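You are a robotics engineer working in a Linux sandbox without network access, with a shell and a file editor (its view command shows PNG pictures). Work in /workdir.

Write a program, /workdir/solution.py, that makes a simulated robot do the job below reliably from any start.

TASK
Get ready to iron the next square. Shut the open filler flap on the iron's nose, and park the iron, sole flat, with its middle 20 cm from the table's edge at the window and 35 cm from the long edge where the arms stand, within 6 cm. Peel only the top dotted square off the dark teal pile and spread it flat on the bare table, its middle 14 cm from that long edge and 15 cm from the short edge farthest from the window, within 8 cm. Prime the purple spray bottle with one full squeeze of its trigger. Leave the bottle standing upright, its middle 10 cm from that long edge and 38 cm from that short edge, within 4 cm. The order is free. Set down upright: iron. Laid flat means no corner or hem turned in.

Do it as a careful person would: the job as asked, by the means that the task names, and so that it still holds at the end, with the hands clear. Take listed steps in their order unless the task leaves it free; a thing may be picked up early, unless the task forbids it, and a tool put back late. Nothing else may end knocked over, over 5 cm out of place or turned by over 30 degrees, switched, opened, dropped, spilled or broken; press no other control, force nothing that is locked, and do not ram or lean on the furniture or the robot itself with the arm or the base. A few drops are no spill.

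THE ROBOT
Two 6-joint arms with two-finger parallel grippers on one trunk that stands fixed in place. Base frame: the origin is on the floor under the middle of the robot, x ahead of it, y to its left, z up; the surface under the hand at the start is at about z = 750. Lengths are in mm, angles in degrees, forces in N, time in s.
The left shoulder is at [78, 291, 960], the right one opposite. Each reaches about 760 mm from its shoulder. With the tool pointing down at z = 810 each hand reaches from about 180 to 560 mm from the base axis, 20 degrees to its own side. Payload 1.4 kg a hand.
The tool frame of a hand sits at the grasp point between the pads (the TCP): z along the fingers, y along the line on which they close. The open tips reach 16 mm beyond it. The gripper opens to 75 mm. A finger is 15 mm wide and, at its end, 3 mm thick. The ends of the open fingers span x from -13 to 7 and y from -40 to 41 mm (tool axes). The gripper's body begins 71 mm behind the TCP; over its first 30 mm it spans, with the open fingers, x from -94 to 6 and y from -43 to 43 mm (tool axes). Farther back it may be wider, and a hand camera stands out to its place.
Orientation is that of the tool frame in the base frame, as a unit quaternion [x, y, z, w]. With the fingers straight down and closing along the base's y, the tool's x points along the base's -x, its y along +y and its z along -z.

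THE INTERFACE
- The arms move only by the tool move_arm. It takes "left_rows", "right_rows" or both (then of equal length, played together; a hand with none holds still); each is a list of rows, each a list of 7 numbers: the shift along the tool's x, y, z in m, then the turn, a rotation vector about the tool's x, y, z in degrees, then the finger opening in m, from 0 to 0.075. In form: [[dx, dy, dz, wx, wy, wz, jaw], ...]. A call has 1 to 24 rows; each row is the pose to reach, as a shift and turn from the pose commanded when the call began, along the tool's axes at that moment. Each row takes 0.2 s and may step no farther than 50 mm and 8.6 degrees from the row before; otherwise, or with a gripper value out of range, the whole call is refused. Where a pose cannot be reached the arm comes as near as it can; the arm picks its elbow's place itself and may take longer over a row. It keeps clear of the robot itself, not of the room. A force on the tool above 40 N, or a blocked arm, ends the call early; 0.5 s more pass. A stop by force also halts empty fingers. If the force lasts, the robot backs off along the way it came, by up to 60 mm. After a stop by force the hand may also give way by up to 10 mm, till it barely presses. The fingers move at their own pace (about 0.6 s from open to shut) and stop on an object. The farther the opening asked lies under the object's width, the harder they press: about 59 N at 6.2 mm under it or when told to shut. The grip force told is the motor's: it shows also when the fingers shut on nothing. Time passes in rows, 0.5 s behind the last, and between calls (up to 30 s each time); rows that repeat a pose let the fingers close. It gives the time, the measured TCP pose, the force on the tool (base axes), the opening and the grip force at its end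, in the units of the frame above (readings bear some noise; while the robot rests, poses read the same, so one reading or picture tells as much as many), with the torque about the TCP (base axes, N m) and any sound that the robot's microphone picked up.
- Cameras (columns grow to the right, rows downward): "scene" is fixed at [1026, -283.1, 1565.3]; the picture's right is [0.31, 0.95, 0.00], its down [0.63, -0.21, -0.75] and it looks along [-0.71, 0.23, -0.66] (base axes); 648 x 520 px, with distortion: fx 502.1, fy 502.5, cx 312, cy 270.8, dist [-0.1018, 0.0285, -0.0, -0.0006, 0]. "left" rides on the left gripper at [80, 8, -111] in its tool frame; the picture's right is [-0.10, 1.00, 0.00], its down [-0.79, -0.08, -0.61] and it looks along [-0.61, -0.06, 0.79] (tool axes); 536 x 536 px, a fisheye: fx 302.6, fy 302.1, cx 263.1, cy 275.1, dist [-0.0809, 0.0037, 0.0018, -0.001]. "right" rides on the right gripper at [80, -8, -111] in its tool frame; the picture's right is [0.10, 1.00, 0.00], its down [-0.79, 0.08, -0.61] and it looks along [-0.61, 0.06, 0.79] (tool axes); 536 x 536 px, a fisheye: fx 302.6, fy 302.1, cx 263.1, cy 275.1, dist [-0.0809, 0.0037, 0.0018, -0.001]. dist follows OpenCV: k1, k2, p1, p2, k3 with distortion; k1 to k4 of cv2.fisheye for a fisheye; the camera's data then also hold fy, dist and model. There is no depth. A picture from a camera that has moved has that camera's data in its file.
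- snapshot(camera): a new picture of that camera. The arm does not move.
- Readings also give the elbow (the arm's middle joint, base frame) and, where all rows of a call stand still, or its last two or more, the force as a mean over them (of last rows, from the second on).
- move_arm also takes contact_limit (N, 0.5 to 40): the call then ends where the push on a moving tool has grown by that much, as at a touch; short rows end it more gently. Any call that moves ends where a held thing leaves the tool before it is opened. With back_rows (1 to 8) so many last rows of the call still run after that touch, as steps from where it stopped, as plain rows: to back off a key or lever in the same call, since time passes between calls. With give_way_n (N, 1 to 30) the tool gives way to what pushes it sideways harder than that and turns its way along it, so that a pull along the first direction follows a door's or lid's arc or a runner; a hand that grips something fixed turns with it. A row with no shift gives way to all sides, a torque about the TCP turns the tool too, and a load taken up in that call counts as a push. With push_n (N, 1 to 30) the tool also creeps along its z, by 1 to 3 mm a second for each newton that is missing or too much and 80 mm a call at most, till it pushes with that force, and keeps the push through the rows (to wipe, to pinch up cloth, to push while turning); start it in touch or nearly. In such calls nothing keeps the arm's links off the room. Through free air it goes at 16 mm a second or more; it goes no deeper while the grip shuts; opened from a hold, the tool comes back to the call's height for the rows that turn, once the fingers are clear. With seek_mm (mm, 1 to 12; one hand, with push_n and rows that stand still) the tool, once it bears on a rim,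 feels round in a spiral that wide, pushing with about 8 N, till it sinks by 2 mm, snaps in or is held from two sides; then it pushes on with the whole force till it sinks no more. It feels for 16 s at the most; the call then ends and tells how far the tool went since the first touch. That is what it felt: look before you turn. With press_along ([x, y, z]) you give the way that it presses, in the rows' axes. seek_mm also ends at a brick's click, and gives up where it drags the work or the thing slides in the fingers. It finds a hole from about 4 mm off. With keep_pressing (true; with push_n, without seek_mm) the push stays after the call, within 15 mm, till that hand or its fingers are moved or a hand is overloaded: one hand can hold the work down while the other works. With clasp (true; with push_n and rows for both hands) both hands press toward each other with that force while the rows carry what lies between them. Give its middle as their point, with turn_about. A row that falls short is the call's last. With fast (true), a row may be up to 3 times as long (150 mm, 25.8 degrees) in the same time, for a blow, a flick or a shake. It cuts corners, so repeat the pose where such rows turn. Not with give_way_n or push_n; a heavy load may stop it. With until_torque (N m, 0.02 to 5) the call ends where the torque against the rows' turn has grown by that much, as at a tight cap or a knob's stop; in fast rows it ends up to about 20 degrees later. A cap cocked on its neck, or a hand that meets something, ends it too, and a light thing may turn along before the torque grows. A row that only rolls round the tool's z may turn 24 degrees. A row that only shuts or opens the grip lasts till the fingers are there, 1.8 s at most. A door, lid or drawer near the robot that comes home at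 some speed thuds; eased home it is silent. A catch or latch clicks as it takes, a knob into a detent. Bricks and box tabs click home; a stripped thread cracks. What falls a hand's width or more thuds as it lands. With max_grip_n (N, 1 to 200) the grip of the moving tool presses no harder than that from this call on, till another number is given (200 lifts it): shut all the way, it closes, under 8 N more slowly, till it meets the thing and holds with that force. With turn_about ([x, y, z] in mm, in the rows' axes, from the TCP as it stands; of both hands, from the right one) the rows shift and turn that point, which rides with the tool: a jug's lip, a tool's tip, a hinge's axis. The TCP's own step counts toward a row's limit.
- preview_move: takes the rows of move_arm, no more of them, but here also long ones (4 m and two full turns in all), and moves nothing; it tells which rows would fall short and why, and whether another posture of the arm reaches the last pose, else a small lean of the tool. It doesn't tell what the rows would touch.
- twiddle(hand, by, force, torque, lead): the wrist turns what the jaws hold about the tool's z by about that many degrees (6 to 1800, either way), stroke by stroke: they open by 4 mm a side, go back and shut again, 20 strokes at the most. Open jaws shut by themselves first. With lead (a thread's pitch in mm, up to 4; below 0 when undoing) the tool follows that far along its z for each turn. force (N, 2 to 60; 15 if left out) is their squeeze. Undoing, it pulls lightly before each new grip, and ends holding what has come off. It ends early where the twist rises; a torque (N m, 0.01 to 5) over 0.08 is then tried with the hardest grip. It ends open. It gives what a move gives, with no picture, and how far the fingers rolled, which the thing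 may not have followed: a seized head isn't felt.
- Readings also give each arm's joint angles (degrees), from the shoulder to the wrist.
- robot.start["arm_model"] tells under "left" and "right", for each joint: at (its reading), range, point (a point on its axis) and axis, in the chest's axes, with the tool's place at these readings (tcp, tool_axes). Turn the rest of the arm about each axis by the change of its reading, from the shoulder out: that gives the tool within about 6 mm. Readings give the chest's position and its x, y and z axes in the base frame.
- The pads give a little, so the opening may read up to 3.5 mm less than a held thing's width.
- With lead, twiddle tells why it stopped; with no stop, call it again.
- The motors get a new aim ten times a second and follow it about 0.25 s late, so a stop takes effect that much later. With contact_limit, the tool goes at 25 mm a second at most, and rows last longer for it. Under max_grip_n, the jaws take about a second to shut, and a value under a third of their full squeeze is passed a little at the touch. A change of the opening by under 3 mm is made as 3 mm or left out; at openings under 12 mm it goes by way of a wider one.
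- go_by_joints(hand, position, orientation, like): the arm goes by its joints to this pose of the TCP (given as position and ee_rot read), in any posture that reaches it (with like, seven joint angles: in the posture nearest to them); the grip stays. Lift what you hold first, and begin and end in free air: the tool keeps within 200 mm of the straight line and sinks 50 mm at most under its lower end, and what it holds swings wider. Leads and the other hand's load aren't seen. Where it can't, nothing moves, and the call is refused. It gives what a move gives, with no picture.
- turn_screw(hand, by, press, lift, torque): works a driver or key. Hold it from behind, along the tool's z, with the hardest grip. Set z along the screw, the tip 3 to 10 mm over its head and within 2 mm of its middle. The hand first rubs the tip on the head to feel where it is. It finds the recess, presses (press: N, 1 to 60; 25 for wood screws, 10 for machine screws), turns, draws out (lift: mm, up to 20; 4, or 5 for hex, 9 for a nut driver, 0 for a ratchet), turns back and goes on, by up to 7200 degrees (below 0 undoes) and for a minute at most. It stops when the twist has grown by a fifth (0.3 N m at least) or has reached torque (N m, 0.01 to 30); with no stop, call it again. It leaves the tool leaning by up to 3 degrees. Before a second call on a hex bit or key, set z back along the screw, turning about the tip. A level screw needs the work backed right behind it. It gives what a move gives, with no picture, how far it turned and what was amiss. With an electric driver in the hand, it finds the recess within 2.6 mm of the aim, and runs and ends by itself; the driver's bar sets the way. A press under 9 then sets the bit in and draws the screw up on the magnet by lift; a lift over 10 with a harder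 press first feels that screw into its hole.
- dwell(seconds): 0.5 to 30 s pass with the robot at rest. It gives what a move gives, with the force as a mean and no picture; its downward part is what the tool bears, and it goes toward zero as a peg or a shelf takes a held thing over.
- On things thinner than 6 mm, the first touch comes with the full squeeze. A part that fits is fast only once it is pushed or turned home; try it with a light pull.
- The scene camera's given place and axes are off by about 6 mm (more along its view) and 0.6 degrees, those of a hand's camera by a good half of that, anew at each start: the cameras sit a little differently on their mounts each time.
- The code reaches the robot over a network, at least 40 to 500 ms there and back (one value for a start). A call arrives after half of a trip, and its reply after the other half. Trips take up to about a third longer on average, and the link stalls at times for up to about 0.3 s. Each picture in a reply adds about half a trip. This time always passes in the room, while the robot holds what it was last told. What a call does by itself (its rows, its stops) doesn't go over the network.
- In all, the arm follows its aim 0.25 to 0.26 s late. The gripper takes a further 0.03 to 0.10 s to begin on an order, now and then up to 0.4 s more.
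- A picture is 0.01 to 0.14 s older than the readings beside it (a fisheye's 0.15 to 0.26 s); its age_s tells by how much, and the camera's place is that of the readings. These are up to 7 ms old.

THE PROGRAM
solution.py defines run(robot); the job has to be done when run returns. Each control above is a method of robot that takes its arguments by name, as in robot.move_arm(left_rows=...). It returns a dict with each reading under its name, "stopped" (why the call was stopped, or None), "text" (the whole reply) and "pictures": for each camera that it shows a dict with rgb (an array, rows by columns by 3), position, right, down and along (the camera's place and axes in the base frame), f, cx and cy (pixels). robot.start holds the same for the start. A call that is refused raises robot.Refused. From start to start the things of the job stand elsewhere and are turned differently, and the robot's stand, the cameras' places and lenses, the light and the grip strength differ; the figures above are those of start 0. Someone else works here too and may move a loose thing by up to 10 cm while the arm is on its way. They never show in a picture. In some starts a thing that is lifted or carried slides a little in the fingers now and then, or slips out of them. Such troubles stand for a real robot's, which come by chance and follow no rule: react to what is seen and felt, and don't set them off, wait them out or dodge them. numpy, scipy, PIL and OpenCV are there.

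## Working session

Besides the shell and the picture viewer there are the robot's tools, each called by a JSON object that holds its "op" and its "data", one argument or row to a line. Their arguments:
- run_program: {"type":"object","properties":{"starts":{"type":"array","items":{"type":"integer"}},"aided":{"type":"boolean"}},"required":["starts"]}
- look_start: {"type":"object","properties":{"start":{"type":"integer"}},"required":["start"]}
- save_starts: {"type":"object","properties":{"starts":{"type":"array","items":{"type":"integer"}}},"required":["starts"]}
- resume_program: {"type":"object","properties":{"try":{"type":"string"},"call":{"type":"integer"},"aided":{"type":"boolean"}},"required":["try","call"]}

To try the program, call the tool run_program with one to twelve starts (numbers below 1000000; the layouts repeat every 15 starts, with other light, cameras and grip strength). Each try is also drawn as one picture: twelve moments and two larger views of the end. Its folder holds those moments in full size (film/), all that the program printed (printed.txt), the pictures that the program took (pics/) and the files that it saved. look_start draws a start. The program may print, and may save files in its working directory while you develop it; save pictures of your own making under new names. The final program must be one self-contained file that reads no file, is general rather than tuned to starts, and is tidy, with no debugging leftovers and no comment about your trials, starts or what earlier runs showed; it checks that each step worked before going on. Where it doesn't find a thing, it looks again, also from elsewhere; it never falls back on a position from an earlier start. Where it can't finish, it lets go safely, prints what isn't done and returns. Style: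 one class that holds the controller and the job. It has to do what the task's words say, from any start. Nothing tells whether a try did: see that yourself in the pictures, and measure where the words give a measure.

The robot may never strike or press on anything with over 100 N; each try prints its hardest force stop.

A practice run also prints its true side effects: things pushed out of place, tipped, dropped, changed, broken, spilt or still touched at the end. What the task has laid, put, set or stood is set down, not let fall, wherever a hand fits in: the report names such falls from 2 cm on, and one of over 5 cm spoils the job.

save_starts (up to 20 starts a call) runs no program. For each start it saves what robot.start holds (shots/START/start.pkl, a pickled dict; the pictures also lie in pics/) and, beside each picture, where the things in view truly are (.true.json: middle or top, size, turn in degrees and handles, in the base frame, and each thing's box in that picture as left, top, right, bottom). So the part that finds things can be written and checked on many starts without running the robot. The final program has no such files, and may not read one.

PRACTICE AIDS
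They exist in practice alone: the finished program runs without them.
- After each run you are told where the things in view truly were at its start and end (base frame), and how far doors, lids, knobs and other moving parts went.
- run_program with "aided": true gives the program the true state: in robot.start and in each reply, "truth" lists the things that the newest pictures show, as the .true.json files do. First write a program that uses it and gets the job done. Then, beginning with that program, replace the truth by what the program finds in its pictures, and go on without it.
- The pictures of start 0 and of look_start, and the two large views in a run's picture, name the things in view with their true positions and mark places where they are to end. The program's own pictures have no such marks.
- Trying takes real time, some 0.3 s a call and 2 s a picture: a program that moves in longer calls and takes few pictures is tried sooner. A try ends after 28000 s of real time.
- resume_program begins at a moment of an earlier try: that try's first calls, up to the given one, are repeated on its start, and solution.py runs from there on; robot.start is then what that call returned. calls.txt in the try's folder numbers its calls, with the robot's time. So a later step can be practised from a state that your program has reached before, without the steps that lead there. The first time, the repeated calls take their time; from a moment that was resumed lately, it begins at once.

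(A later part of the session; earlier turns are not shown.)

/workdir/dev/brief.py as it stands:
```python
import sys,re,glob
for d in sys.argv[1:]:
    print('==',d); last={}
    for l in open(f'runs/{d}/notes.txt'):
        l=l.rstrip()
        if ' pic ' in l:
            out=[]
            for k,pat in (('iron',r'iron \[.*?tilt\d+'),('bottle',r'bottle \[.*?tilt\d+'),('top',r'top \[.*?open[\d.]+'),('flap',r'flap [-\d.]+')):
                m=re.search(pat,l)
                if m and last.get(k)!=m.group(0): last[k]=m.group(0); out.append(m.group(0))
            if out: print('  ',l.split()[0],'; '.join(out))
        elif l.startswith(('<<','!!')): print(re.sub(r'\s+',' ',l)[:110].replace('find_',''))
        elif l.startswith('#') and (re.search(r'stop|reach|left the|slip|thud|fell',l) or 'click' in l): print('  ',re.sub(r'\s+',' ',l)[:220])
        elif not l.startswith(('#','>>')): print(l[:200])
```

```bash
cd /workdir && python3 dev/brief.py 010_start22 010_start29 010_start18 010_start17
```

```text
== 010_start22
   #1 iron [349, -161, 813] h25 tilt0; bottle [301, 121, 862] h173 tilt0; top [516, 207, 755] z759.0 open1.0; flap 78.5
<< iron [ 351.7 -182.5 753. 25.5]
<< bottle [312.8 108.7 750. 167.7]
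<< table [157.3 602.7 750. -0.5]
<< survey None
<< bottle [310.3 118.8 750. 169.4]
   #31 bottle [251, 224, 862] h171 tilt0
<< bottle None
<< bottle [258.6 220.4 750. 170.1]
<< place_bottle True
<< iron [ 347.9 -162.8 753. 25.3]
<< iron [ 348.8 -163.6 753. 25.6]
   #50 t75 r n4 [ 431. -125.3 842.6 25.8 8.3] miss [31. 14. 30. 0. 9.] F [-3. -1. -1.] w 8.2 0 heard: click stops so far: 1, the hardest at 40 N stopped in row 4 (right hand): the force on the tool passed its limit at 40 N 
   #51 t76 r n3 [ 425.3 -126.8 848.9 25.8 0.5] miss [ 1. -1. 2. 0. 1.] F [-5. -1. 1.] w 8.2 0 stops so far: 1, the hardest at 40 N
   #52 t78 r n7 [ 408.8 -135.8 936. 25.8 -1.3] miss [-16. -9. -13. 0. -1.] F [ 1. 0. -1.] w 8.2 0 stops so far: 1, the hardest at 40 N
   #53 t80 r n3 [ 423.9 -128.1 961.4 25.7 1.5] miss [-16. -9. 0. 0. 0.] F [-6. -3. -2.] w 8.2 0 stops so far: 1, the hardest at 40 N
   #54 t81 r n2 [ 423.7 -127.8 948.9 25.4 -0.3] miss [-17. -10. 0. 0. -0.] F [-3. -2. -1.] w 8.2 0 stops so far: 1, the hardest at 40 N
   #55 t82 r n2 [ 424.6 -127.2 948.4 25.4 -0.2] miss [-16. -9. -0. 0. -0.] F [2. 0. 2.] w 75.0 0 stops so far: 1, the hardest at 40 N
<< shut_flap True
   #56 t84 r n8 [ 309.5 -182. 904.2 25.6 9.6] miss [-12. -5. -22. -0. -0.] F [1. 0. 1.] w 75.0 0 stops so far: 1, the hardest at 40 N
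   #57 t86 r n3 [ 318.2 -177.9 927.1 25.6 10.2] miss [-16. -7. -21. -0. -0.] F [-3. -1. -2.] w 75.0 0 stops so far: 1, the hardest at 40 N
   #58 iron [341, -166, 813] h26 tilt0; flap -0.0
<< iron [ 342.3 -169. 753. 25.2]
   #60 t88 r n2 [ 303.3 -185.8 901.9 25.4 9.1] miss [-12. -4. -24. 0. -1.] F [4. 2. 1.] w 75.0 0 stops so far: 1, the hardest at 40 N
   #61 t90 r n2 [ 309.3 -184.2 925.4 25.1 10. ] miss [-18. -6. -25. 0. -1.] F [-0. 1. -2.] w 75.0 0 stops so far: 1, the hardest at 40 N
   #62 t91 r n2 [ 315.7 -182.5 932.5 25.2 11.1] miss [-17. -7. -18. 0. 0.] F [-3. -1. -2.] w 75.0 0 stops so far: 1, the hardest at 40 N
   #63 t92 r n2 [ 315.7 -182.1 924. 25.3 9.5] miss [-17. -7. -20. 0. -0.] F [-3. -1. 0.] w 75.0 0 stops so far: 1, the hardest at 40 N
   #64 t94 r n9 [ 314.3 -180.7 835.7 25.5 10.1] miss [ -1. 1. -15. 0. 0.] F [ 1. -1. 1.] w 75.0 0 stops so far: 1, the hardest at 40 N
   #65 t96 r n3 [ 307.9 -185.3 841.6 25.2 8.6] miss [ -8. -2. -25. 0. -1.] F [-1. 1. -2.] w 75.0 0 stops so far: 1, the hardest at 40 N
   #66 t97 r n3 [ 315.9 -181.8 851.9 25.2 9.9] miss [ -7. -2. -24. 0. -1.] F [-0. 1. -3.] w 75.0 0 stops so far: 1, the hardest at 40 N
   #67 t99 r n2 [ 316. -181.6 852.6 25.2 10. ] miss [ -7. -2. -23. 0. -1.] F [1. 2. 1.] w 34.8 58 stops so far: 1, the hardest at 40 N
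   #68 t100 r n2 [ 315.5 -181.8 852.3 25.2 10. ] miss [ 0. 0. -19. -0. -0.] F [4. 3. 1.] w 34.8 58 stops so far: 1, the hardest at 40 N
   #69 t101 r n3 [ 309.7 -184.7 854.8 25.2 8.7] miss [ -5. -3. -35. -0. -1.] F [ 3. 2. -10.] w 34.8 58 stops so far: 1, the hardest at 40 N
   #70 t103 r n8 [ 308.7 -268.8 871.5 17.5 9.9] miss [-11. -0. -34. 1. -1.] F [ 4. 2. -2.] w 35.0 58 stops so far: 1, the hardest at 40 N
   #71 t106 r n8 [ 310.2 -360.1 871.5 7.9 9.7] miss [-14. 0. -34. 1. -2.] F [-3. 3. -1.] w 35.0 58 stops so far: 1, the hardest at 40 N
   #72 t108 r n8 [ 316. -440.8 875.7 -1. 9.7] miss [-10. 10. -29. 0. -2.] F [-2. 6. 5.] w 35.0 58 stops so far: 1, the hardest at 40 N
   #73 t110 r n7 [ 380.9 -466.6 874.8 -1.2 8.4] miss [-19. -7. -25. -1. -4.] F [-6. 2. 1.] w 35.0 58 stops so far: 1, the hardest at 40 N
   #74 t112 r n8 [ 462.6 -456.4 875.9 -0.5 8.3] miss [-25. -13. -20. -1. -5.] F [-10. -0. -3.] w 35.0 58 stops so far: 1, the hardest at 40 N
   #75 t114 r n2 [ 465. -454.2 875.6 -0.9 8.7] miss [-28. -17. -16. -1. -6.] F [ 2. -4. 3.] w 35.0 58 stops so far: 1, the hardest at 40 N
   #76 t116 r n9 [ 463.9 -455.7 872.9 -0.9 9.6] miss [-4. -6. 30. -0. -0.] F [-6. 1. 16.] w 35.0 58 stops so far: 1, the hardest at 40 N
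   #77 t118 r n2 [ 466.6 -453.8 830.3 -0.5 8.3] miss [ -2. -4. -13. 0. -2.] F [-1. -0. 2.] w 75.0 0 stops so far: 1, the hardest at 40 N
   #78 t120 r n7 [ 455.3 -455.1 899.7 -0.2 7.3] miss [-13. -5. -26. 0. -3.] F [-6. 2. -2.] w 75.0 0 stops so far: 1, the hardest at 40 N
   #79 t121 r n3 [ 464.2 -453. 928.4 -0.3 10.1] miss [-17. -8. -24. 1. -3.] F [ 0. 0. -2.] w 75.0 0 stops so far: 1, the hardest at 40 N
   #80 iron [489, -453, 811] h0 tilt0
<< iron [ 491.6 -456.3 753. -0. ]
<< park_iron True
   #82 t127 r n18 [212.9 112.4 938.7 79. 41. ] miss [-12. -11. -11. -1. -4.] F [-1. -4. 0.] w 75.0 0 stops so far: 1, the hardest at 40 N
   #83 t128 r n3 [218.7 122.5 946.3 80.8 44.2] miss [-18. -11. -15. -0. -5.] F [-2. -2. -0.] w 75.0 0 stops so far: 1, the hardest at 40 N
<< bottle [265. 231.8 750. -16.6]
   #86 t131 r n4 [233.5 122.7 942.4 73.6 42.2] miss [-18. -7. -8. 0. -3.] F [-2. -4. -1.] w 75.0 0 stops so far: 1, the hardest at 40 N
   #87 t132 r n3 [252. 127.2 951.3 72.6 44.3] miss [-18. -9. -6. -1. -3.] F [-2. -3. -0.] w 75.0 0 stops so far: 1, the hardest at 40 N
<< bottle [260.1 225.7 750. 170.1]
   #90 t135 r n4 [215.2 123.9 932.2 79.1 40.7] miss [-11. -5. -18. -1. -4.] F [ 2. 4. -1.] w 75.0 0 stops so far: 1, the hardest at 40 N
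   #91 t137 r n3 [218.8 126.6 951.9 80.6 44.8] miss [-19. -6. -16. -0. -5.] F [-0. 3. -0.] w 75.0 0 stops so far: 1, the hardest at 40 N
<< bottle [262.6 233.3 750. -19.8]
   #94 t139 r n4 [229.2 124.6 940.9 69.7 42.6] miss [-14. -8. -9. -0. -2.] F [-1. -4. -1.] w 75.0 0 stops so far: 1, the hardest at 40 N
   #95 t141 r n3 [238.7 129.3 949.2 69.9 44.2] miss [-19. -10. -10. -1. -3.] F [-1. -3. -1.] w 75.0 0 stops so far: 1, the hardest at 40 N
<< bottle [260.1 226.1 750. 165.6]
!! prime_bottle RuntimeError('the bottle does not stay put')
   #98 t143 l n2 [ 328.4 421.6 1041.8 -0.4 15.1] miss [0. 0. 0. 0. 0.] F [ 1. 0. -0.] w 75.0 0 stops so far: 1, the hardest at 40 N
<< let_go None
   #99 t144 r n2 [238.7 129.5 949. 69.8 44.3] miss [0. 0. 0. 0. 0.] F [-2. -2. -0.] w 75.0 0 stops so far: 1, the hardest at 40 N
   #100 t146 r n6 [221.1 86.1 994.1 71. 45.2] miss [-1. 3. -5. 1. 1.] F [2. 4. 1.] w 75.0 0 stops so far: 1, the hardest at 40 N
<< let_go None
   #101 t148 r n4 [222. 124.9 952.9 74.6 43.7] miss [ 3. -7. 3. -1. -1.] F [-1. -5. -2.] w 75.0 0 stops so far: 1, the hardest at 40 N
   #102 t149 r n3 [219.4 133.8 950.7 75.9 44.7] miss [ 4. -5. 4. -1. -2.] F [-1. -4. 0.] w 75.0 0 stops so far: 1, the hardest at 40 N
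<< bottle [261.2 232.1 750. -20.1]
   #105 t152 r n4 [241.2 129.8 959.6 70.3 45. ] miss [-1. -1. 10. 0. -0.] F [-2. -3. -1.] w 75.0 0 stops so far: 1, the hardest at 40 N
   #106 t153 r n3 [244.4 133.3 955.7 69.8 45.4] miss [ 2. 1. 15. 0. 0.] F [-0. -1. 2.] w 75.0 0 stops so far: 1, the hardest at 40 N
<< bottle [258.9 224. 750. 169.5]
   #109 t156 r n5 [228.4 125.4 952.8 78.8 43.4] miss [ 4. -2. 3. -1. -2.] F [2. 3. 0.] w 75.0 0 stops so far: 1, the hardest at 40 N
<< bottle [257.9 224.7 750. 171.9]
   #112 t160 r n8 [244.8 181.5 924.6 85.2 83.4] miss [10. 1. 13. 3. -2.] F [-1. -3. 3.] w 75.0 0 stops so far: 1, the hardest at 40 N
   #113 t161 r n2 [237.2 185.5 913.3 82.5 85.1] miss [12. 6. 16. 4. -1.] F [2. 1. 2.] w 75.0 0 stops so far: 1, the hardest at 40 N
   #114 t162 r n2 [235.2 180.3 908.7 82.1 85. ] miss [12. 5. 13. 4. -1.] F [1. 0. 3.] w 75.0 0 stops so far: 1, the hardest at 40 N
   #115 t163 r n2 [234.9 180.7 908.7 81.8 85.1] miss [12. 5. 11. 4. -1.] F [ 1. -1. 0.] w 75.0 0 stops so far: 1, the hardest at 40 N
   #116 t165 r n8 [247.9 225.9 922.9 85.7 82.7] miss [ 7. 1. 16. 4. -2.] F [-2. -1. -1.] w 75.0 0 stops so far: 1, the hardest at 40 N
   #117 t167 r n4 [247.8 226.8 908.5 82.2 85.7] miss [13. 3. 17. 4. -2.] F [1. 0. 3.] w 75.0 0 stops so far: 1, the hardest at 40 N
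   #118 t168 r n2 [241.7 226.2 903.6 81.8 85. ] miss [14. 4. 13. 4. -2.] F [1. 1. 0.] w 75.0 0 stops so far: 1, the hardest at 40 N
   #119 t169 r n2 [240.4 224.3 901.4 81.8 84.6] miss [13. 3. 8. 4. -2.] F [ 2. 2. -2.] w 75.0 0 stops so far: 1, the hardest at 40 N
   #120 t171 r n2 [241.2 223.3 900.7 81.2 84.3] miss [13. 2. 7. 3. -2.] F [1. 2. 0.] w 33.6 56 heard: click stops so far: 1, the hardest at 40 N
   #121 t172 r n2 [240.8 223.3 900.6 81.4 84.2] miss [13. 2. 7. 4. -2.] F [ 1. 1. -3.] w 75.0 0 stops so far: 1, the hardest at 40 N
   #122 t175 r n8 [237. 152.8 917.6 85.3 82.5] miss [ 6. 2. 4. 3. -2.] F [ 0. 2. -2.] w 75.0 0 stops so far: 1, the hardest at 40 N
   #123 t177 r n7 [231.4 125.7 957.2 81.6 43.8] miss [ 4. -1. 7. -0. -1.] F [-0. -5. -2.] w 75.0 0 stops so far: 1, the hardest at 40 N
   #124 t178 r n2 [230.2 127.7 952.2 81.7 44.5] miss [ 7. 1. 9. -0. -2.] F [1. 0. 2.] w 75.0 0 stops so far: 1, the hardest at 40 N
<< prime_bottle False
   #125 t179 r n4 [229.2 125.1 954.2 81.6 43.4] miss [ 2. -1. 4. -0. -2.] F [-1. -2. -0.] w 75.0 0 stops so far: 1, the hardest at 40 N
   #126 bottle [237, 231, 862] h163 tilt0
<< bottle [244.8 231.7 750. 168.1]
   #128 t183 r n8 [226.5 188.7 922.8 81.7 83.7] miss [ 8. -1. 12. 4. -1.] F [ 0. -3. 1.] w 75.0 0 stops so far: 1, the hardest at 40 N
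   #129 t184 r n2 [221.4 193.3 911.6 78.5 85.4] miss [10. 3. 12. 4. -1.] F [0. 1. 2.] w 75.0 0 stops so far: 1, the hardest at 40 N
   #130 t185 r n2 [219.7 189.7 908.1 78.2 85.1] miss [11. 4. 9. 4. -1.] F [1. 1. 2.] w 75.0 0 stops so far: 1, the hardest at 40 N
   #131 t186 r n2 [219.9 189.5 907. 77.8 84.9] miss [12. 4. 5. 4. -1.] F [ 2. 1. -2.] w 75.0 0 stops so far: 1, the hardest at 40 N
   #132 t189 r n8 [234.1 234. 921.4 81.7 83.3] miss [ 6. 1. 14. 4. -2.] F [-2. -3. 0.] w 75.0 0 stops so far: 1, the hardest at 40 N
   #133 t190 r n3 [234.9 235.7 912.2 78.3 85.6] miss [13. 4. 19. 4. -1.] F [ 0. -1. 2.] w 75.0 0 stops so far: 1, the hardest at 40 N
   #134 t191 r n3 [230.8 233.9 905.2 78.1 85.1] miss [15. 4. 17. 4. -1.] F [1. 0. 1.] w 75.0 0 stops so far: 1, the hardest at 40 N
   #135 t192 r n2 [225.5 233.1 902.3 78.3 84.7] miss [12. 4. 12. 4. -1.] F [ 0. 1. -0.] w 75.0 0 stops so far: 1, the hardest at 40 N
   #136 t194 r n2 [229.3 231.8 901.3 77.4 84.6] miss [16. 3. 11. 3. -1.] F [0. 2. 0.] w 43.9 57 heard: click stops so far: 1, the hardest at 40 N
   #137 t195 r n2 [225.7 232.4 900.7 77.9 84.4] miss [13. 4. 11. 4. -2.] F [1. 1. 0.] w 74.9 0 stops so far: 1, the hardest at 40 N
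   #138 t198 r n8 [219.1 162.7 915. 81.8 83. ] miss [ 6. 3. 1. 4. -2.] F [-1. 2. -2.] w 74.9 0 stops so far: 1, the hardest at 40 N
   #139 t200 r n7 [210.6 132.4 956.1 78.1 44.6] miss [ 3. -3. 6. -0. -0.] F [-1. -5. -1.] w 74.9 0 stops so far: 1, the hardest at 40 N
<< prime_bottle True
   #140 t205 r n20 [ 324. -479.9 998.1 -2.5 11. ] miss [ -6. 0. -22. -2. 1.] F [-2. 4. -2.] w 74.9 0 stops so far: 1, the hardest at 40 N
   #141 t206 r n3 [ 326.4 -482.7 1020. -0.6 9.9] miss [-10. -3. -22. -3. 1.] F [-4. 3. -3.] w 74.9 0 stops so far: 1, the hardest at 40 N
   #142 bottle [214, 239, 862] h156 tilt0
<< square [517. 220.1 750. 6.5] [58041]
<< square_spread False [ 7.6 1.2 10.5 0.9]
   #144 t209 l n8 [425.6 334.9 878.8 -20. -0.2] miss [-2. 2. 3. 0. -0.] F [-3. 1. 0.] w 75.0 0 stops so far: 1, the hardest at 40 N
<< square [516.7 219.9 750. 6.6] [58131]
   #147 t212 l n4 [428.4 264.5 822.4 -20.5 0.8] miss [1. 2. 6. 0. 1.] F [-1. 1. 2.] w 29.6 0 stops so far: 1, the hardest at 40 N
   #148 t213 l n4 [429.1 264.5 785.4 -20.4 0.7] miss [2. 2. 5. 0. 1.] F [0. 0. 2.] w 29.6 0 stops so far: 1, the hardest at 40 N
   #149 t214 l n2 [427.1 263. 779.2 -20.4 0.2] miss [2. 2. 5. 0. 1.] F [-1. 0. 2.] w 29.6 0 stops so far: 1, the hardest at 40 N
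   #150 t217 l n9 [427.8 263.1 772.2 -20.4 0.2] miss [ 3. 2. -2. 0. 1.] F [-1. -0. 6.] w 29.6 0 {'push_n': 3} stops so far: 1, the hardest at 40 N
   #151 t224 l n7 [428.7 263.8 771.6 -20.5 0.1] miss [ 4. 3. -3. 0. 1.] F [-1. 0. 6.] w 1.7 15 {'push_n': 3} stops so far: 1, the hardest at 40 N
   #152 t225 l n3 [422. 263.4 781.7 -20.6 -1.2] miss [ -5. 1. -20. -0. -1.] F [ 4. 0. -3.] w 1.7 15 stops so far: 1, the hardest at 40 N
   #153 t226 l n2 [423.5 261. 801.6 -20.3 -0.9] miss [-3. -2. -0. 0. -1.] F [ 3. 1. -3.] w 1.7 14 stops so far: 1, the hardest at 40 N
<< pinch True
   #154 t228 l n3 [409.4 278.2 798.7 -20.2 -0.5] miss [-1. -4. 3. 0. -1.] F [ 3. -1. -1.] w 1.7 14 stops so far: 1, the hardest at 40 N
   #155 t231 l n12 [276.5 438.2 792.2 -20.3 -0.2] miss [-1. -3. 2. 0. -0.] F [ 3. 1. -0.] w 1.7 15 stops so far: 1, the hardest at 40 N
   #156 t232 l n6 [246.9 478.6 783.2 -20.1 0.1] miss [ 1. -1. 9. 0. 0.] F [0. 0. 1.] w 1.7 15 stops so far: 1, the hardest at 40 N
   #157 t234 l n2 [246. 479.3 773.9 -20.8 0.5] miss [ 2. -1. 9. 0. 1.] F [ 0. -2. 2.] w 1.7 15 stops so far: 1, the hardest at 40 N
   #158 t235 l n5 [231.8 497.3 769.6 -20.6 0.2] miss [ 4. -3. 9. 0. 0.] F [ 1. -0. 3.] w 1.7 14 stops so far: 1, the hardest at 40 N
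   #159 t237 l n5 [231.8 497.4 769.4 -20.6 0.3] miss [ 4. -3. 9. 0. 0.] F [-0. -2. 6.] w 1.7 14 {'push_n': 2} stops so far: 1, the hardest at 40 N
   #160 t239 l n6 [237.1 519.8 769.5 -20.5 -0.2] miss [ 5. 22. 0. 0. -0.] F [-1. -4. 3.] w 50.4 0 {'push_n': 2} stops so far: 1, the hardest at 40 N
   #161 t241 l n4 [236.2 517.6 805.2 -20.6 -0.5] miss [-1. -2. -9. -0. -0.] F [ 1. -0. -2.] w 50.4 0 stops so far: 1, the hardest at 40 N
   #162 t242 l n2 [237.1 518.8 814.1 -20.6 -0. ] miss [-0. -1. -0. -0. 0.] F [ 0. 0. -2.] w 50.4 0 stops so far: 1, the hardest at 40 N
<< smooth_out None
   #163 t245 l n12 [ 331.6 419.6 1045.4 -0.3 16.2] miss [ 2. -0. 5. -0. 1.] F [-2. -1. -2.] w 50.4 0 stops so far: 1, the hardest at 40 N
   #164 top [315, 460, 751] z759.0 open1.0
<< square [320.8 461.3 750. -1.7] [48105, 57789]
<< square_spread True [8.8 5.3 1.5 0.8]
<< square_spread True [8.8 5.3 1.5 0.8]
<< spread_square True
<< iron [ 489.7 -455.4 753. 0.6]
<< bottle [220.8 235.3 750. 154.3]
<< look_round True
   #170 t251 l n8 [ 223.3 234.8 1020. -25.8 11.1] miss [ 3. -0. 4. -0. 1.] F [2. 1. 2.] w 50.4 0 stops so far: 1, the hardest at 40 N
<< bottle [221.6 235.6 750. 152.4]
   #173 t253 l n2 [ 223.2 236.4 1019.4 -27.2 10.9] miss [2. 1. 3. 0. 1.] F [-1. 1. -0.] w 50.4 0 stops so far: 1, the hardest at 40 N
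   #174 t254 l n2 [ 222.2 236.2 1017.6 -27.7 10.5] miss [2. 1. 5. 0. 1.] F [0. 0. 2.] w 50.4 0 stops so far: 1, the hardest at 40 N
   #175 t256 l n6 [223.8 236.4 959.6 -27.7 10.4] miss [ 2. 1. 4. -0. 0.] F [ 1. -2. 2.] w 50.4 0 stops so far: 1, the hardest at 40 N
   #176 t257 l n2 [222.3 236.2 957.4 -27.9 10.2] miss [ 3. 1. 5. -0. 1.] F [3. 0. 3.] w 50.4 0 stops so far: 1, the hardest at 40 N
   #177 t259 l n2 [221.7 235.2 957.6 -27.8 10.2] miss [ 2. 0. 5. -0. 1.] F [2. 1. 2.] w 23.9 58 stops so far: 1, the hardest at 40 N
   #178 t260 l n3 [219.4 238.5 966.3 -27.7 8.9] miss [-2. 3. -4. -0. -1.] F [-4. -0. -9.] w 23.9 58 stops so far: 1, the hardest at 40 N
   #179 t261 l n2 [221.4 236.8 969.2 -27.8 9.6] miss [-2. 4. -4. -0. -1.] F [ 2. -0. -6.] w 23.9 58 stops so far: 1, the hardest at 40 N
   #180 t263 l n5 [252.5 221.9 975.7 -9.2 9.8] miss [-12. 5. 1. -1. -2.] F [-3. 2. 1.] w 23.8 58 stops so far: 1, the hardest at 40 N
   #181 t264 l n2 [256.7 221.1 975.4 -8.7 9. ] miss [-17. 6. 7. -1. -3.] F [-6. 0. 4.] w 23.8 58 stops so far: 1, the hardest at 40 N
   #182 t266 l n5 [251.7 224.2 974.4 -8.8 10.3] miss [-10. 4. 26. -0. 0.] F [-2. 0. 22.] w 23.8 58 stops so far: 1, the hardest at 40 N
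   #183 t267 l n2 [262.4 220.9 953. -8.8 10.4] miss [ 1. 0. 5. -0. 0.] F [ 0. -1. 2.] w 74.7 0 stops so far: 1, the hardest at 40 N
   #184 t269 l n6 [ 263.4 221.1 1017.5 -8.7 10.6] miss [ 2. 1. 1. -0. 1.] F [-2. -0. -2.] w 74.7 0 stops so far: 1, the hardest at 40 N
   #185 bottle [223, 225, 862] h172 tilt0
<< bottle [233.8 225.8 750. 169.7]
<< place_bottle False
   #187 t272 l n3 [ 239.9 224.9 1019.4 -10.4 11. ] miss [ 6. -1. 3. -0. 1.] F [ 2. -0. 3.] w 74.7 0 stops so far: 1, the hardest at 40 N
<< bottle [232.7 226.4 750. 170.3]
   #190 t274 l n2 [ 238.2 226.5 1018.5 -10.2 10.8] miss [ 6. 0. 2. -1. 1.] F [ 2. -2. 1.] w 74.7 0 stops so far: 1, the hardest at 40 N
   #191 t275 l n2 [ 232.6 227.9 1015.8 -9.5 10.3] miss [ 5. 2. 2. -0. 1.] F [ 3. -1. 2.] w 74.7 0 stops so far: 1, the hardest at 40 N
   #192 t277 l n6 [233.4 228.4 960.5 -9.7 10.7] miss [ 1. 2. 4. -0. 1.] F [ 1. -1. 2.] w 74.7 0 stops so far: 1, the hardest at 40 N
   #193 t278 l n2 [233.9 227.6 956.8 -9.6 10.3] miss [ 2. 3. 5. -0. 1.] F [-2. -0. -0.] w 74.7 0 stops so far: 1, the hardest at 40 N
   #194 t280 l n2 [233.8 226.9 956.9 -9.6 10.4] miss [ 2. 2. 5. -0. 1.] F [ 2. -0. 3.] w 23.8 58 stops so far: 1, the hardest at 40 N
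   #195 t281 l n3 [229.5 229.7 965.6 -9.9 9.1] miss [-3. 3. -4. -0. -1.] F [-0. -0. -6.] w 23.8 58 stops so far: 1, the hardest at 40 N
   #196 t282 l n2 [232.9 227.2 968.6 -9.5 10. ] miss [-3. 4. -6. -0. -1.] F [-1. 1. -8.] w 23.8 58 stops so far: 1, the hardest at 40 N
   #197 t284 l n4 [260.7 219.3 971.8 -8.8 10. ] miss [-4. 3. -4. -0. -1.] F [-3. 0. -7.] w 23.8 58 stops so far: 1, the hardest at 40 N
   #198 t285 l n2 [262.5 220.4 971.3 -8.4 10.3] miss [-3. 3. -3. -0. -1.] F [-1. -1. -6.] w 23.8 58 stops so far: 1, the hardest at 40 N
   #199 t287 l n5 [261.1 223.2 956.5 -8.6 10.3] miss [-1. 3. 9. -0. 0.] F [ 3. -1. 5.] w 23.8 58 stops so far: 1, the hardest at 40 N
   #200 t288 l n2 [263.6 222.5 953.7 -8.5 10.9] miss [2. 2. 6. 0. 1.] F [ 0. -0. 2.] w 74.7 0 stops so far: 1, the hardest at 40 N
   #201 t290 l n6 [ 262.1 223.1 1018.6 -8.7 10.7] miss [ 0. 3. 3. -0. 1.] F [-2. 2. -3.] w 74.7 0 stops so far: 1, the hardest at 40 N
   #202 bottle [249, 224, 862] h172 tilt0
<< bottle None
   #204 t294 l n8 [ 330.7 423.1 1044.3 0.1 15.9] miss [1. 3. 4. 0. 1.] F [-3. -3. -2.] w 74.7 0 stops so far: 1, the hardest at 40 N
<< bottle [258.3 221.4 750. 172.4]
<< place_bottle True
<< shut_flap True
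<< park_iron True
<< prime_bottle True
<< square [320.6 461.3 750. -1.7] [48096, 57834]
<< square_spread True [8.7 5.4 1.3 0.6]
<< square_spread True [8.7 5.4 1.3 0.6]
<< spread_square True
<< iron [ 490. -454.6 753. 1.3]
<< bottle [258.1 221.4 750. 172.4]
<< look_round True
== 010_start29
   #1 iron [433, -215, 813] h74 tilt0; bottle [257, 118, 862] h176 tilt0; top [566, 207, 755] z759.0 open1.0; flap 78.5
<< iron [ 432.4 -221.7 753. 74.6]
<< bottle [259.5 113.1 750. 177.4]
<< table [205.2 600.2 750. -0.5]
<< survey None
<< bottle [266.6 116.1 750. 173.7]
   #29 bottle [295, 222, 862] h172 tilt0
<< bottle [305.9 220.4 750. 171.2]
<< place_bottle True
<< iron [ 431.7 -216.8 753. 73.7]
   #43 t62 r n4 [ 455.8 -139.3 835.1 74.5 10.8] miss [22. 27. 28. 1. 7.] F [ 2. 6. 11.] w 9.5 1 heard: click
<< shut_flap True
   #48 iron [433, -224, 813] h75 tilt0; flap -0.0
<< iron [ 431.7 -225.7 753. 74.5]
   #58 t84 r n7 [ 404.1 -419.7 891. 10.6 10.8] miss [ 2. 35. -6. 13. -1.] F [-0. 0. 0.] w 0.0 42 stopped in row 4 (right hand): the held thing left the tool; the commanded pose is now the measured one
   #61 iron [437, -373, 811] h29 tilt0
<< iron [ 435.7 -375.1 753. 28.4]
<< park_iron False
<< iron [ 436.1 -375.1 753. 28.5]
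   #79 iron [544, -449, 811] h0 tilt0
<< iron [ 542.4 -452.3 753. -0.9]
<< park_iron True
<< bottle [303.4 221.6 750. 171.6]
   #89 t126 r n2 [289.4 221.6 904.5 81. 84.6] miss [ 5. -4. -1. -1. -0.] F [ 0. -2. -1.] w 51.7 54 heard: click
<< prime_bottle True
   #94 bottle [291, 222, 862] h177 tilt0
<< square [564.7 216.5 750. 6. ] [56754]
<< square_spread False [7.2 1.5 9.1 0.9]
<< square [564.9 216.7 750. 6.5] [56322]
<< pinch False
<< square_spread False [ 7.7 1.3 10.1 0.6]
   #109 top [559, 213, 756] z770.0 open1.0
<< square [563. 217.2 750. 8. ] [54855]
<< pinch True
<< smooth_out None
   #133 top [347, 450, 751] z760.0 open1.0
<< square [350.3 446.8 750. -15.3] [47592, 56124]
<< square_spread True [8.7 7.4 1.8 1.1]
<< square_spread True [8.7 7.4 1.8 1.1]
<< spread_square True
<< iron [ 545.4 -450. 753. -0.4]
<< bottle [302.8 219.2 750. 175.7]
<< look_round True
== 010_start18
   #1 iron [465, -289, 812] h52 tilt1; bottle [307, 136, 862] h137 tilt0; top [616, 207, 755] z759.0 open1.0; flap 78.2
<< iron [ 458.9 -284.5 753. 52.3]
<< bottle [306.6 131.1 750. 139.9]
<< table [240.7 608.1 750. 0.5]
<< survey None
<< bottle [310.5 133.4 750. 136.3]
   #29 bottle [349, 222, 862] h173 tilt0
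<< bottle [354.2 225.8 750. 172.5]
<< place_bottle True
<< iron [ 467.9 -284.7 753. 52.5]
   #39 t57 r n5 [ 522.3 -213.6 838.2 53.6 15.4] miss [20. 21. 11. 1. 5.] F [7. 4. 3.] w 8.8 0 heard: click
<< shut_flap True
   #44 flap -0.0
<< iron [ 467.9 -283.8 753. 52.7]
   #63 iron [592, -443, 811] h0 tilt0
<< iron [ 591.9 -436.5 753. 0.8]
<< park_iron True
<< bottle [353.7 227.5 750. 171.4]
   #72 t106 r n2 [340.7 227.4 905.3 81. 84.7] miss [ 4. -3. 3. -0. 0.] F [-2. -4. 1.] w 51.5 54 heard: click
<< prime_bottle True
   #77 bottle [346, 222, 862] h176 tilt0
<< square [611.7 228.4 750. 7.3] [58023]
<< square_spread False [ 7. 0.6 11.2 1.3]
<< square [612.4 228.4 750. 7.4] [58329]
<< pinch False
<< square_spread False [ 6.5 1.3 11.3 1.7]
   #94 top [612, 211, 755] z762.0 open1.0
<< square [610.7 228.4 750. 7.3] [58419]
<< pinch True
<< smooth_out None
   #116 top [394, 457, 752] z763.0 open0.96
<< square [388.9 462.7 750. -7.3] [46575, 57753]
<< square_spread True [ 5.5 13.1 0.5 1.4]
<< square_spread True [ 5.5 13.1 0.5 1.4]
<< spread_square True
<< iron [ 597.8 -434.9 753. 2.4]
<< bottle [350.2 224.3 750. 172.7]
<< look_round True
== 010_start17
   #1 iron [325, -322, 812] h56 tilt1; bottle [246, 140, 862] h136 tilt0; top [566, 207, 755] z759.0 open1.0; flap 78.3
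<< iron [ 318.2 -332.2 753. 56.9]
<< bottle [243.1 123.9 750. 135.4]
<< table [195.3 604.3 750. -0.5]
<< survey None
<< bottle [245.9 133.9 750. 134.9]
   #31 bottle [292, 225, 862] h172 tilt0
<< bottle None
<< bottle [294.5 218.9 750. 172.4]
<< place_bottle True
<< iron [ 315.6 -324.2 753. 56.3]
   #48 t80 r n4 [ 367.1 -260.1 834.1 56.9 8.2] miss [45. 20. 16. 1. 9.] F [ 5. 4. 11.] w 8.3 0 heard: click
<< shut_flap True
   #53 iron [313, -331, 812] h60 tilt1; flap -0.0
<< iron [ 303.4 -333. 753. 60.2]
<< iron [ 303.5 -333.3 753. 60.2]
   #75 iron [543, -444, 811] h-1 tilt0
<< iron [ 534.2 -446.8 753. -0.9]
<< park_iron True
<< bottle [292.6 226.7 750. 170.4]
   #84 t145 r n2 [279.9 227. 905.3 79.5 84.6] miss [ 7. -2. -3. -0. -0.] F [-2. -4. 1.] w 51.5 50 heard: click
<< prime_bottle True
   #90 bottle [290, 225, 862] h177 tilt0
<< square [556.8 217. 750. 6.6] [57285]
<< square_spread False [9.1 1.8 8.3 1.7]
<< square [556.8 217.3 750. 6.5] [57582]
<< pinch True
<< smooth_out None
   #114 top [357, 453, 751] z761.0 open1.0
<< square [351.5 451.7 750. -4.8] [48312, 56961]
<< square_spread True [8. 5.9 0.9 1.3]
<< square_spread True [8. 5.9 0.9 1.3]
<< spread_square True
<< iron [ 535.6 -445.8 753. 0.7]
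<< bottle [292.2 221.4 750. 178.1]
<< look_round True
```

View /workdir/runs/010_start24/film.png

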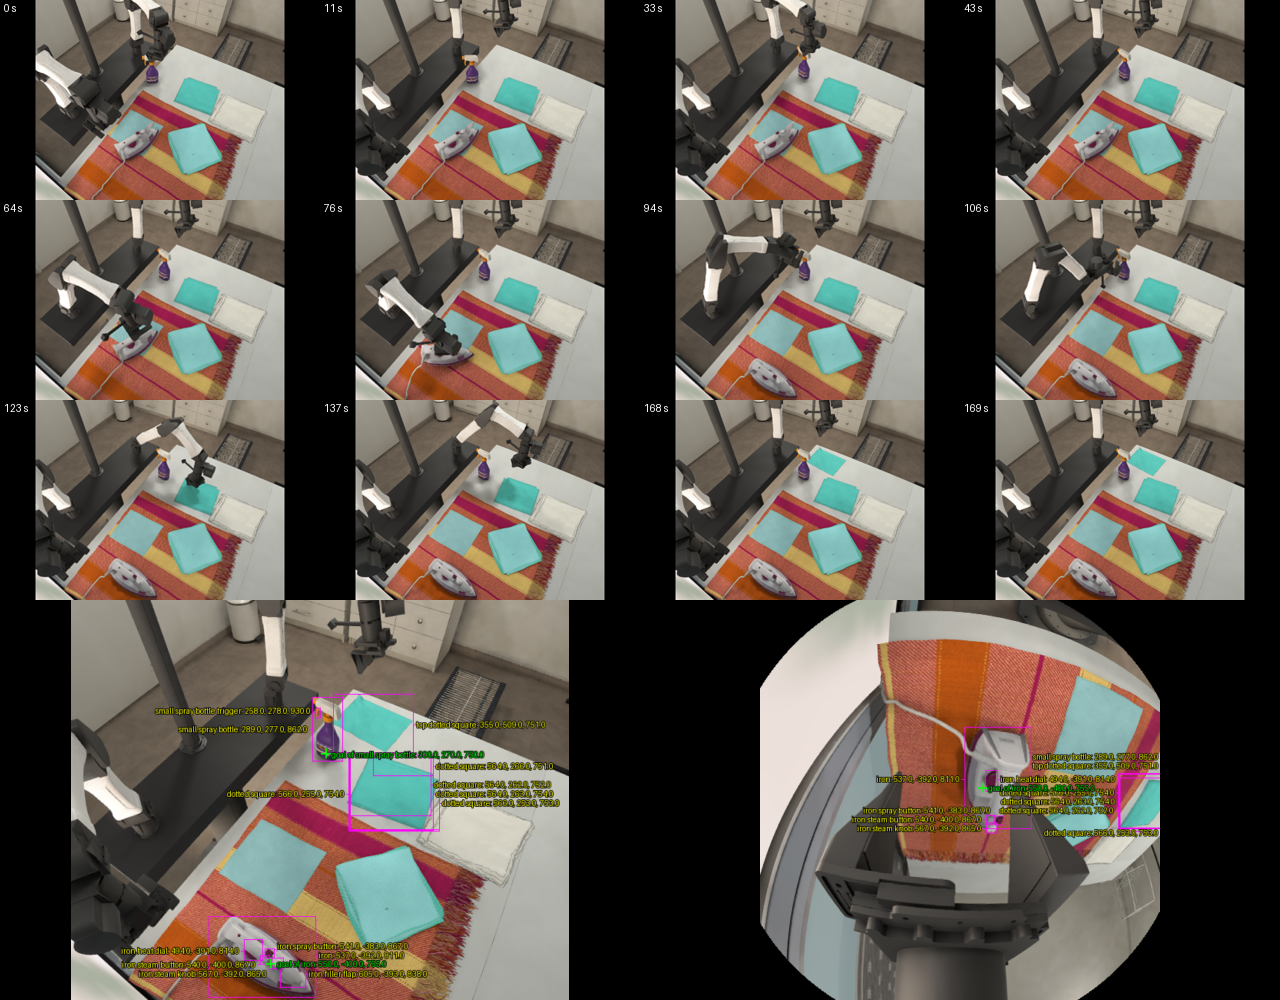

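```bash
cd /workdir && sed -i "s/r'stop|reach|left the|slip|thud|fell'/r'stopped|reach|left the|slip|thud|fell'/" dev/brief.py && for s in 22 17 29 15 16 19 24; do echo == $s; awk '/>> shut_flap/{f=1} /<< shut_flap/{exit} f' runs/010_start$s/notes.txt | grep '^#.* r n' | tail -n +2 | sed 's/stops so far.*//' | cut -c1-130 | awk '$0 ~ /w [0-9]\.|w 1[0-9]\./' | head -n -2; done
```

```text
== 22
#43 t64 r n2 [ 423.9 -129.5  947.5   25.4   -0.6] miss [-1. -2. -1. -0. -1.] F [ 0.  0. -0.] w 8.2 0  
#44 t66 r n8 [ 424.4 -128.5  874.6   25.5    0.5] miss [-0. -1.  6. -0.  0.] F [ 0. -0.  1.] w 8.2 0  
#45 t67 r n2 [ 423.8 -128.5  869.5   25.7    0. ] miss [-1. -2.  7.  0.  0.] F [-1. -0.  1.] w 8.2 0  
#46 t68 r n3 [ 426.1 -128.2  860.    25.7    0.6] miss [ 1. -2. 13.  0.  1.] F [0. 0. 5.] w 8.4 1  
#47 t70 r n5 [ 426.8 -127.7  857.3   25.7    3.1] miss [11.  3. 23. -0.  4.] F [ 5.  3. 10.] w 8.4 0  
#48 t72 r n4 [ 430.9 -125.5  843.9   25.8    5.7] miss [20.  8. 17.  0.  6.] F [ 1. -0.  5.] w 8.4 1  
#49 t73 r n4 [ 431.  -126.4  841.8   25.6    6.6] miss [26. 10. 22. -0.  7.] F [5. 2. 9.] w 8.4 1  
#50 t75 r n4 [ 431.  -125.3  842.6   25.8    8.3] miss [31. 14. 30.  0.  9.] F [-3. -1. -1.] w 8.2 0  heard: click 
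#51 t76 r n3 [ 425.3 -126.8  848.9   25.8    0.5] miss [ 1. -1.  2.  0.  1.] F [-5. -1.  1.] w 8.2 0  
#52 t78 r n7 [ 408.8 -135.8  936.    25.8   -1.3] miss [-16.  -9. -13.   0.  -1.] F [ 1.  0. -1.] w 8.2 0  
== 17
#39 t65 r n2 [ 363.6 -255.6  946.4   56.1    0.1] miss [ 1. -1. -2. -0.  0.] F [-2. -2. -2.] w 8.3 0  
#40 t67 r n8 [ 365.6 -251.7  869.2   56.3    0.5] miss [ 3.  3.  0. -0.  1.] F [ 1. -0.  2.] w 8.3 0  
#41 t69 r n2 [ 361.1 -253.8  866.8   56.4   -0.3] miss [ 2.  3. -1.  0.  0.] F [ 2. -0.  1.] w 8.3 0  
#42 t70 r n3 [ 359.9 -254.7  854.6   56.3    0. ] miss [ 1.  2.  2. -0.  1.] F [-1.  0.  1.] w 8.3 0  
#43 t72 r n5 [ 360.8 -255.6  851.8   56.3    1.4] miss [11.  7.  8. -0.  2.] F [2. 2. 7.] w 8.3 0  
#44 t74 r n4 [ 360.3 -255.7  851.1   56.5    2.2] miss [16. 11. 13.  0.  3.] F [4. 4. 9.] w 8.3 0  
#45 t75 r n4 [ 365.5 -252.7  845.3   56.7    5.4] miss [27. 17. 12.  0.  6.] F [0. 6. 6.] w 8.3 0  
#46 t77 r n4 [ 370.7 -249.3  838.2   56.9    7.9] miss [38. 24. 10.  1.  8.] F [3. 6. 6.] w 8.3 0  
#47 t79 r n4 [ 374.3 -254.1  836.6   56.7    8.8] miss [47. 23. 14.  0.  9.] F [5. 5. 8.] w 8.3 0  
#48 t80 r n4 [ 367.1 -260.1  834.1   56.9    8.2] miss [45. 20. 16.  1.  9.] F [ 5.  4. 11.] w 8.3 0  heard: click
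== 29
#35 t50 r n2 [ 455.1 -137.1  943.3   73.8    4.4] miss [ 0.  0. -6.  0. -1.] F [6. 3. 1.] w 9.1 0  
#36 t51 r n2 [ 454.8 -138.7  946.1   73.6    4.6] miss [ 0. -1. -8.  0. -1.] F [ 1.  0. -2.] w 9.1 0  
#37 t53 r n9 [ 457.  -137.5  874.6   73.7    5.7] miss [2. 0. 6. 0. 1.] F [0. 0. 2.] w 9.1 0  
#38 t54 r n2 [ 455.7 -137.2  868.3   73.9    5.1] miss [3. 1. 5. 0. 1.] F [2. 0. 2.] w 9.1 0  
#39 t56 r n3 [ 456.6 -136.9  854.    73.8    5.3] miss [4. 1. 7. 0. 1.] F [1. 0. 2.] w 9.1 0  
#40 t57 r n6 [ 456.9 -134.   839.3   74.1    7.9] miss [11. 14.  6.  0.  4.] F [5. 4. 4.] w 9.5 1  
#41 t59 r n4 [ 456.7 -134.8  837.7   74.4    8.7] miss [15. 20. 13.  1.  4.] F [4. 6. 6.] w 9.5 1  
#42 t60 r n4 [ 456.  -135.6  837.8   74.6   10. ] miss [18. 25. 22.  1.  6.] F [3. 5. 8.] w 9.5 1  
#43 t62 r n4 [ 455.8 -139.3  835.1   74.5   10.8] miss [22. 27. 28.  1.  7.] F [ 2.  6. 11.] w 9.5 1  heard: click
== 15
#35 t56 r n2 [ 425.8 -187.5  949.6   15.6    0.3] miss [-1.  0.  1. -0.  0.] F [-6. -2. -2.] w 9.8 0  
#36 t58 r n8 [ 430.6 -186.7  874.9   15.6    0.8] miss [ 4.  1.  6. -0.  1.] F [0. 0. 2.] w 9.8 0  
#37 t59 r n2 [ 425.4 -188.7  866.4   16.    -0.3] miss [2. 0. 4. 0. 0.] F [-4. -1.  1.] w 9.8 0  
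#38 t60 r n2 [ 425.4 -188.2  866.7   15.6   -0.3] miss [ 1. -0.  2.  0.  0.] F [-2. -0. -1.] w 9.8 0  
#39 t62 r n4 [ 427.5 -187.5  855.    15.6    0.1] miss [3. 0. 6. 0. 1.] F [ 0. -0.  2.] w 9.8 0  
#40 t63 r n5 [ 427.2 -188.2  853.3   15.6    2.1] miss [11.  3. 15.  0.  3.] F [6. 2. 7.] w 9.8 0  
#41 t65 r n4 [ 432.6 -187.6  845.2   15.6    4.8] miss [22.  5. 13. -0.  5.] F [2. 0. 4.] w 9.8 1  
#42 t66 r n4 [ 433.  -188.   837.    15.6    5.6] miss [27.  7. 11. -0.  6.] F [5. 2. 5.] w 10.1 0  heard: click
== 16
#35 t54 r n2 [ 443.9 -145.9  951.1   33.     5.2] miss [ 2. -1.  2.  0.  0.] F [-6. -2. -1.] w 9.8 0  
#36 t57 r n8 [ 446.  -145.   874.2   33.     5.6] miss [ 4. -1.  5.  0.  1.] F [1. 0. 1.] w 9.8 0  
#37 t58 r n2 [ 443.5 -145.   868.5   32.6    5.2] miss [ 5. -1.  5.  0.  1.] F [1. 1. 1.] w 9.8 0  
#38 t59 r n3 [ 444.7 -144.4  854.5   32.6    5.4] miss [ 7. -0.  7.  0.  1.] F [-2. -1.  2.] w 9.8 0  
#39 t61 r n5 [ 449.6 -143.4  840.2   32.6    8.8] miss [21.  6.  6.  0.  4.] F [6. 2. 2.] w 10.0 1  
#40 t62 r n4 [ 449.3 -143.9  838.8   32.5   10.3] miss [27.  9. 13.  0.  6.] F [5. 3. 4.] w 10.0 1  
#41 t64 r n4 [ 446.5 -144.9  836.6   32.4   11.3] miss [30. 12. 19.  0.  7.] F [4. 2. 6.] w 10.0 1  heard: click
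#42 t66 r n4 [ 440.9 -146.1  849.1   32.6    4.7] miss [ 3. -2.  2.  0.  0.] F [-5. -2. -0.] w 9.8 0  
== 19
#37 t52 r n2 [ 399.  -114.7  947.4   84.7    0.2] miss [ 3.  2. -1.  0.  0.] F [5. 3. 1.] w 8.7 0  
#38 t52 r n2 [ 395.5 -117.3  949.1   84.7    0. ] miss [ 3.  2. -1.  0.  0.] F [5. 2. 1.] w 8.7 0  
#39 t55 r n8 [ 397.9 -114.5  876.    84.7    0.8] miss [2. 3. 7. 0. 1.] F [-0.  1.  2.] w 8.7 0  
#40 t56 r n2 [ 396.4 -117.   867.9   84.7    0.3] miss [2. 3. 7. 0. 1.] F [ 0. -1.  2.] w 8.7 0  
#41 t57 r n3 [ 396.6 -116.3  853.1   84.7    0.3] miss [3. 3. 8. 0. 1.] F [ 0. -1.  2.] w 8.7 0  
#42 t58 r n5 [ 397.  -118.4  851.    84.6    1.3] miss [ 8. 11. 17. -0.  2.] F [4. 3. 6.] w 8.7 0  
#43 t60 r n4 [ 395.7 -117.7  836.6   85.1    2.8] miss [ 9. 17.  9.  1.  4.] F [1. 4. 2.] w 9.0 1  heard: click
== 24
#37 t48 r n2 [ 475.5 -142.4  947.    66.8    8.9] miss [ 1. -3. -2.  0. -1.] F [12.  4.  3.] w 9.6 0  
#38 t49 r n2 [ 474.3 -138.4  948.4   66.5    9.8] miss [ 1. -3. -3.  0. -1.] F [4. 1. 1.] w 9.6 0  
#39 t52 r n8 [ 476.4 -140.5  875.8   66.5   10.1] miss [ 2. -2.  7.  0.  0.] F [1. 2. 1.] w 9.6 0  
#40 t52 r n2 [ 474.3 -140.3  867.6   66.5   10. ] miss [ 2. -3.  6.  0.  0.] F [2. 2. 1.] w 9.6 0  
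#41 t54 r n3 [ 477.2 -138.2  855.3   66.7   10.4] miss [ 5. -1.  9.  0.  0.] F [0. 0. 2.] w 9.6 0  
#42 t55 r n6 [ 477.9 -134.2  839.8   67.2   13.4] miss [13. 14.  9.  1.  3.] F [5. 4. 4.] w 9.9 1  
#43 t57 r n5 [ 477.1 -137.5  836.8   67.4   14.1] miss [17. 17. 15.  1.  4.] F [5. 5. 5.] w 9.9 1  heard: click
```

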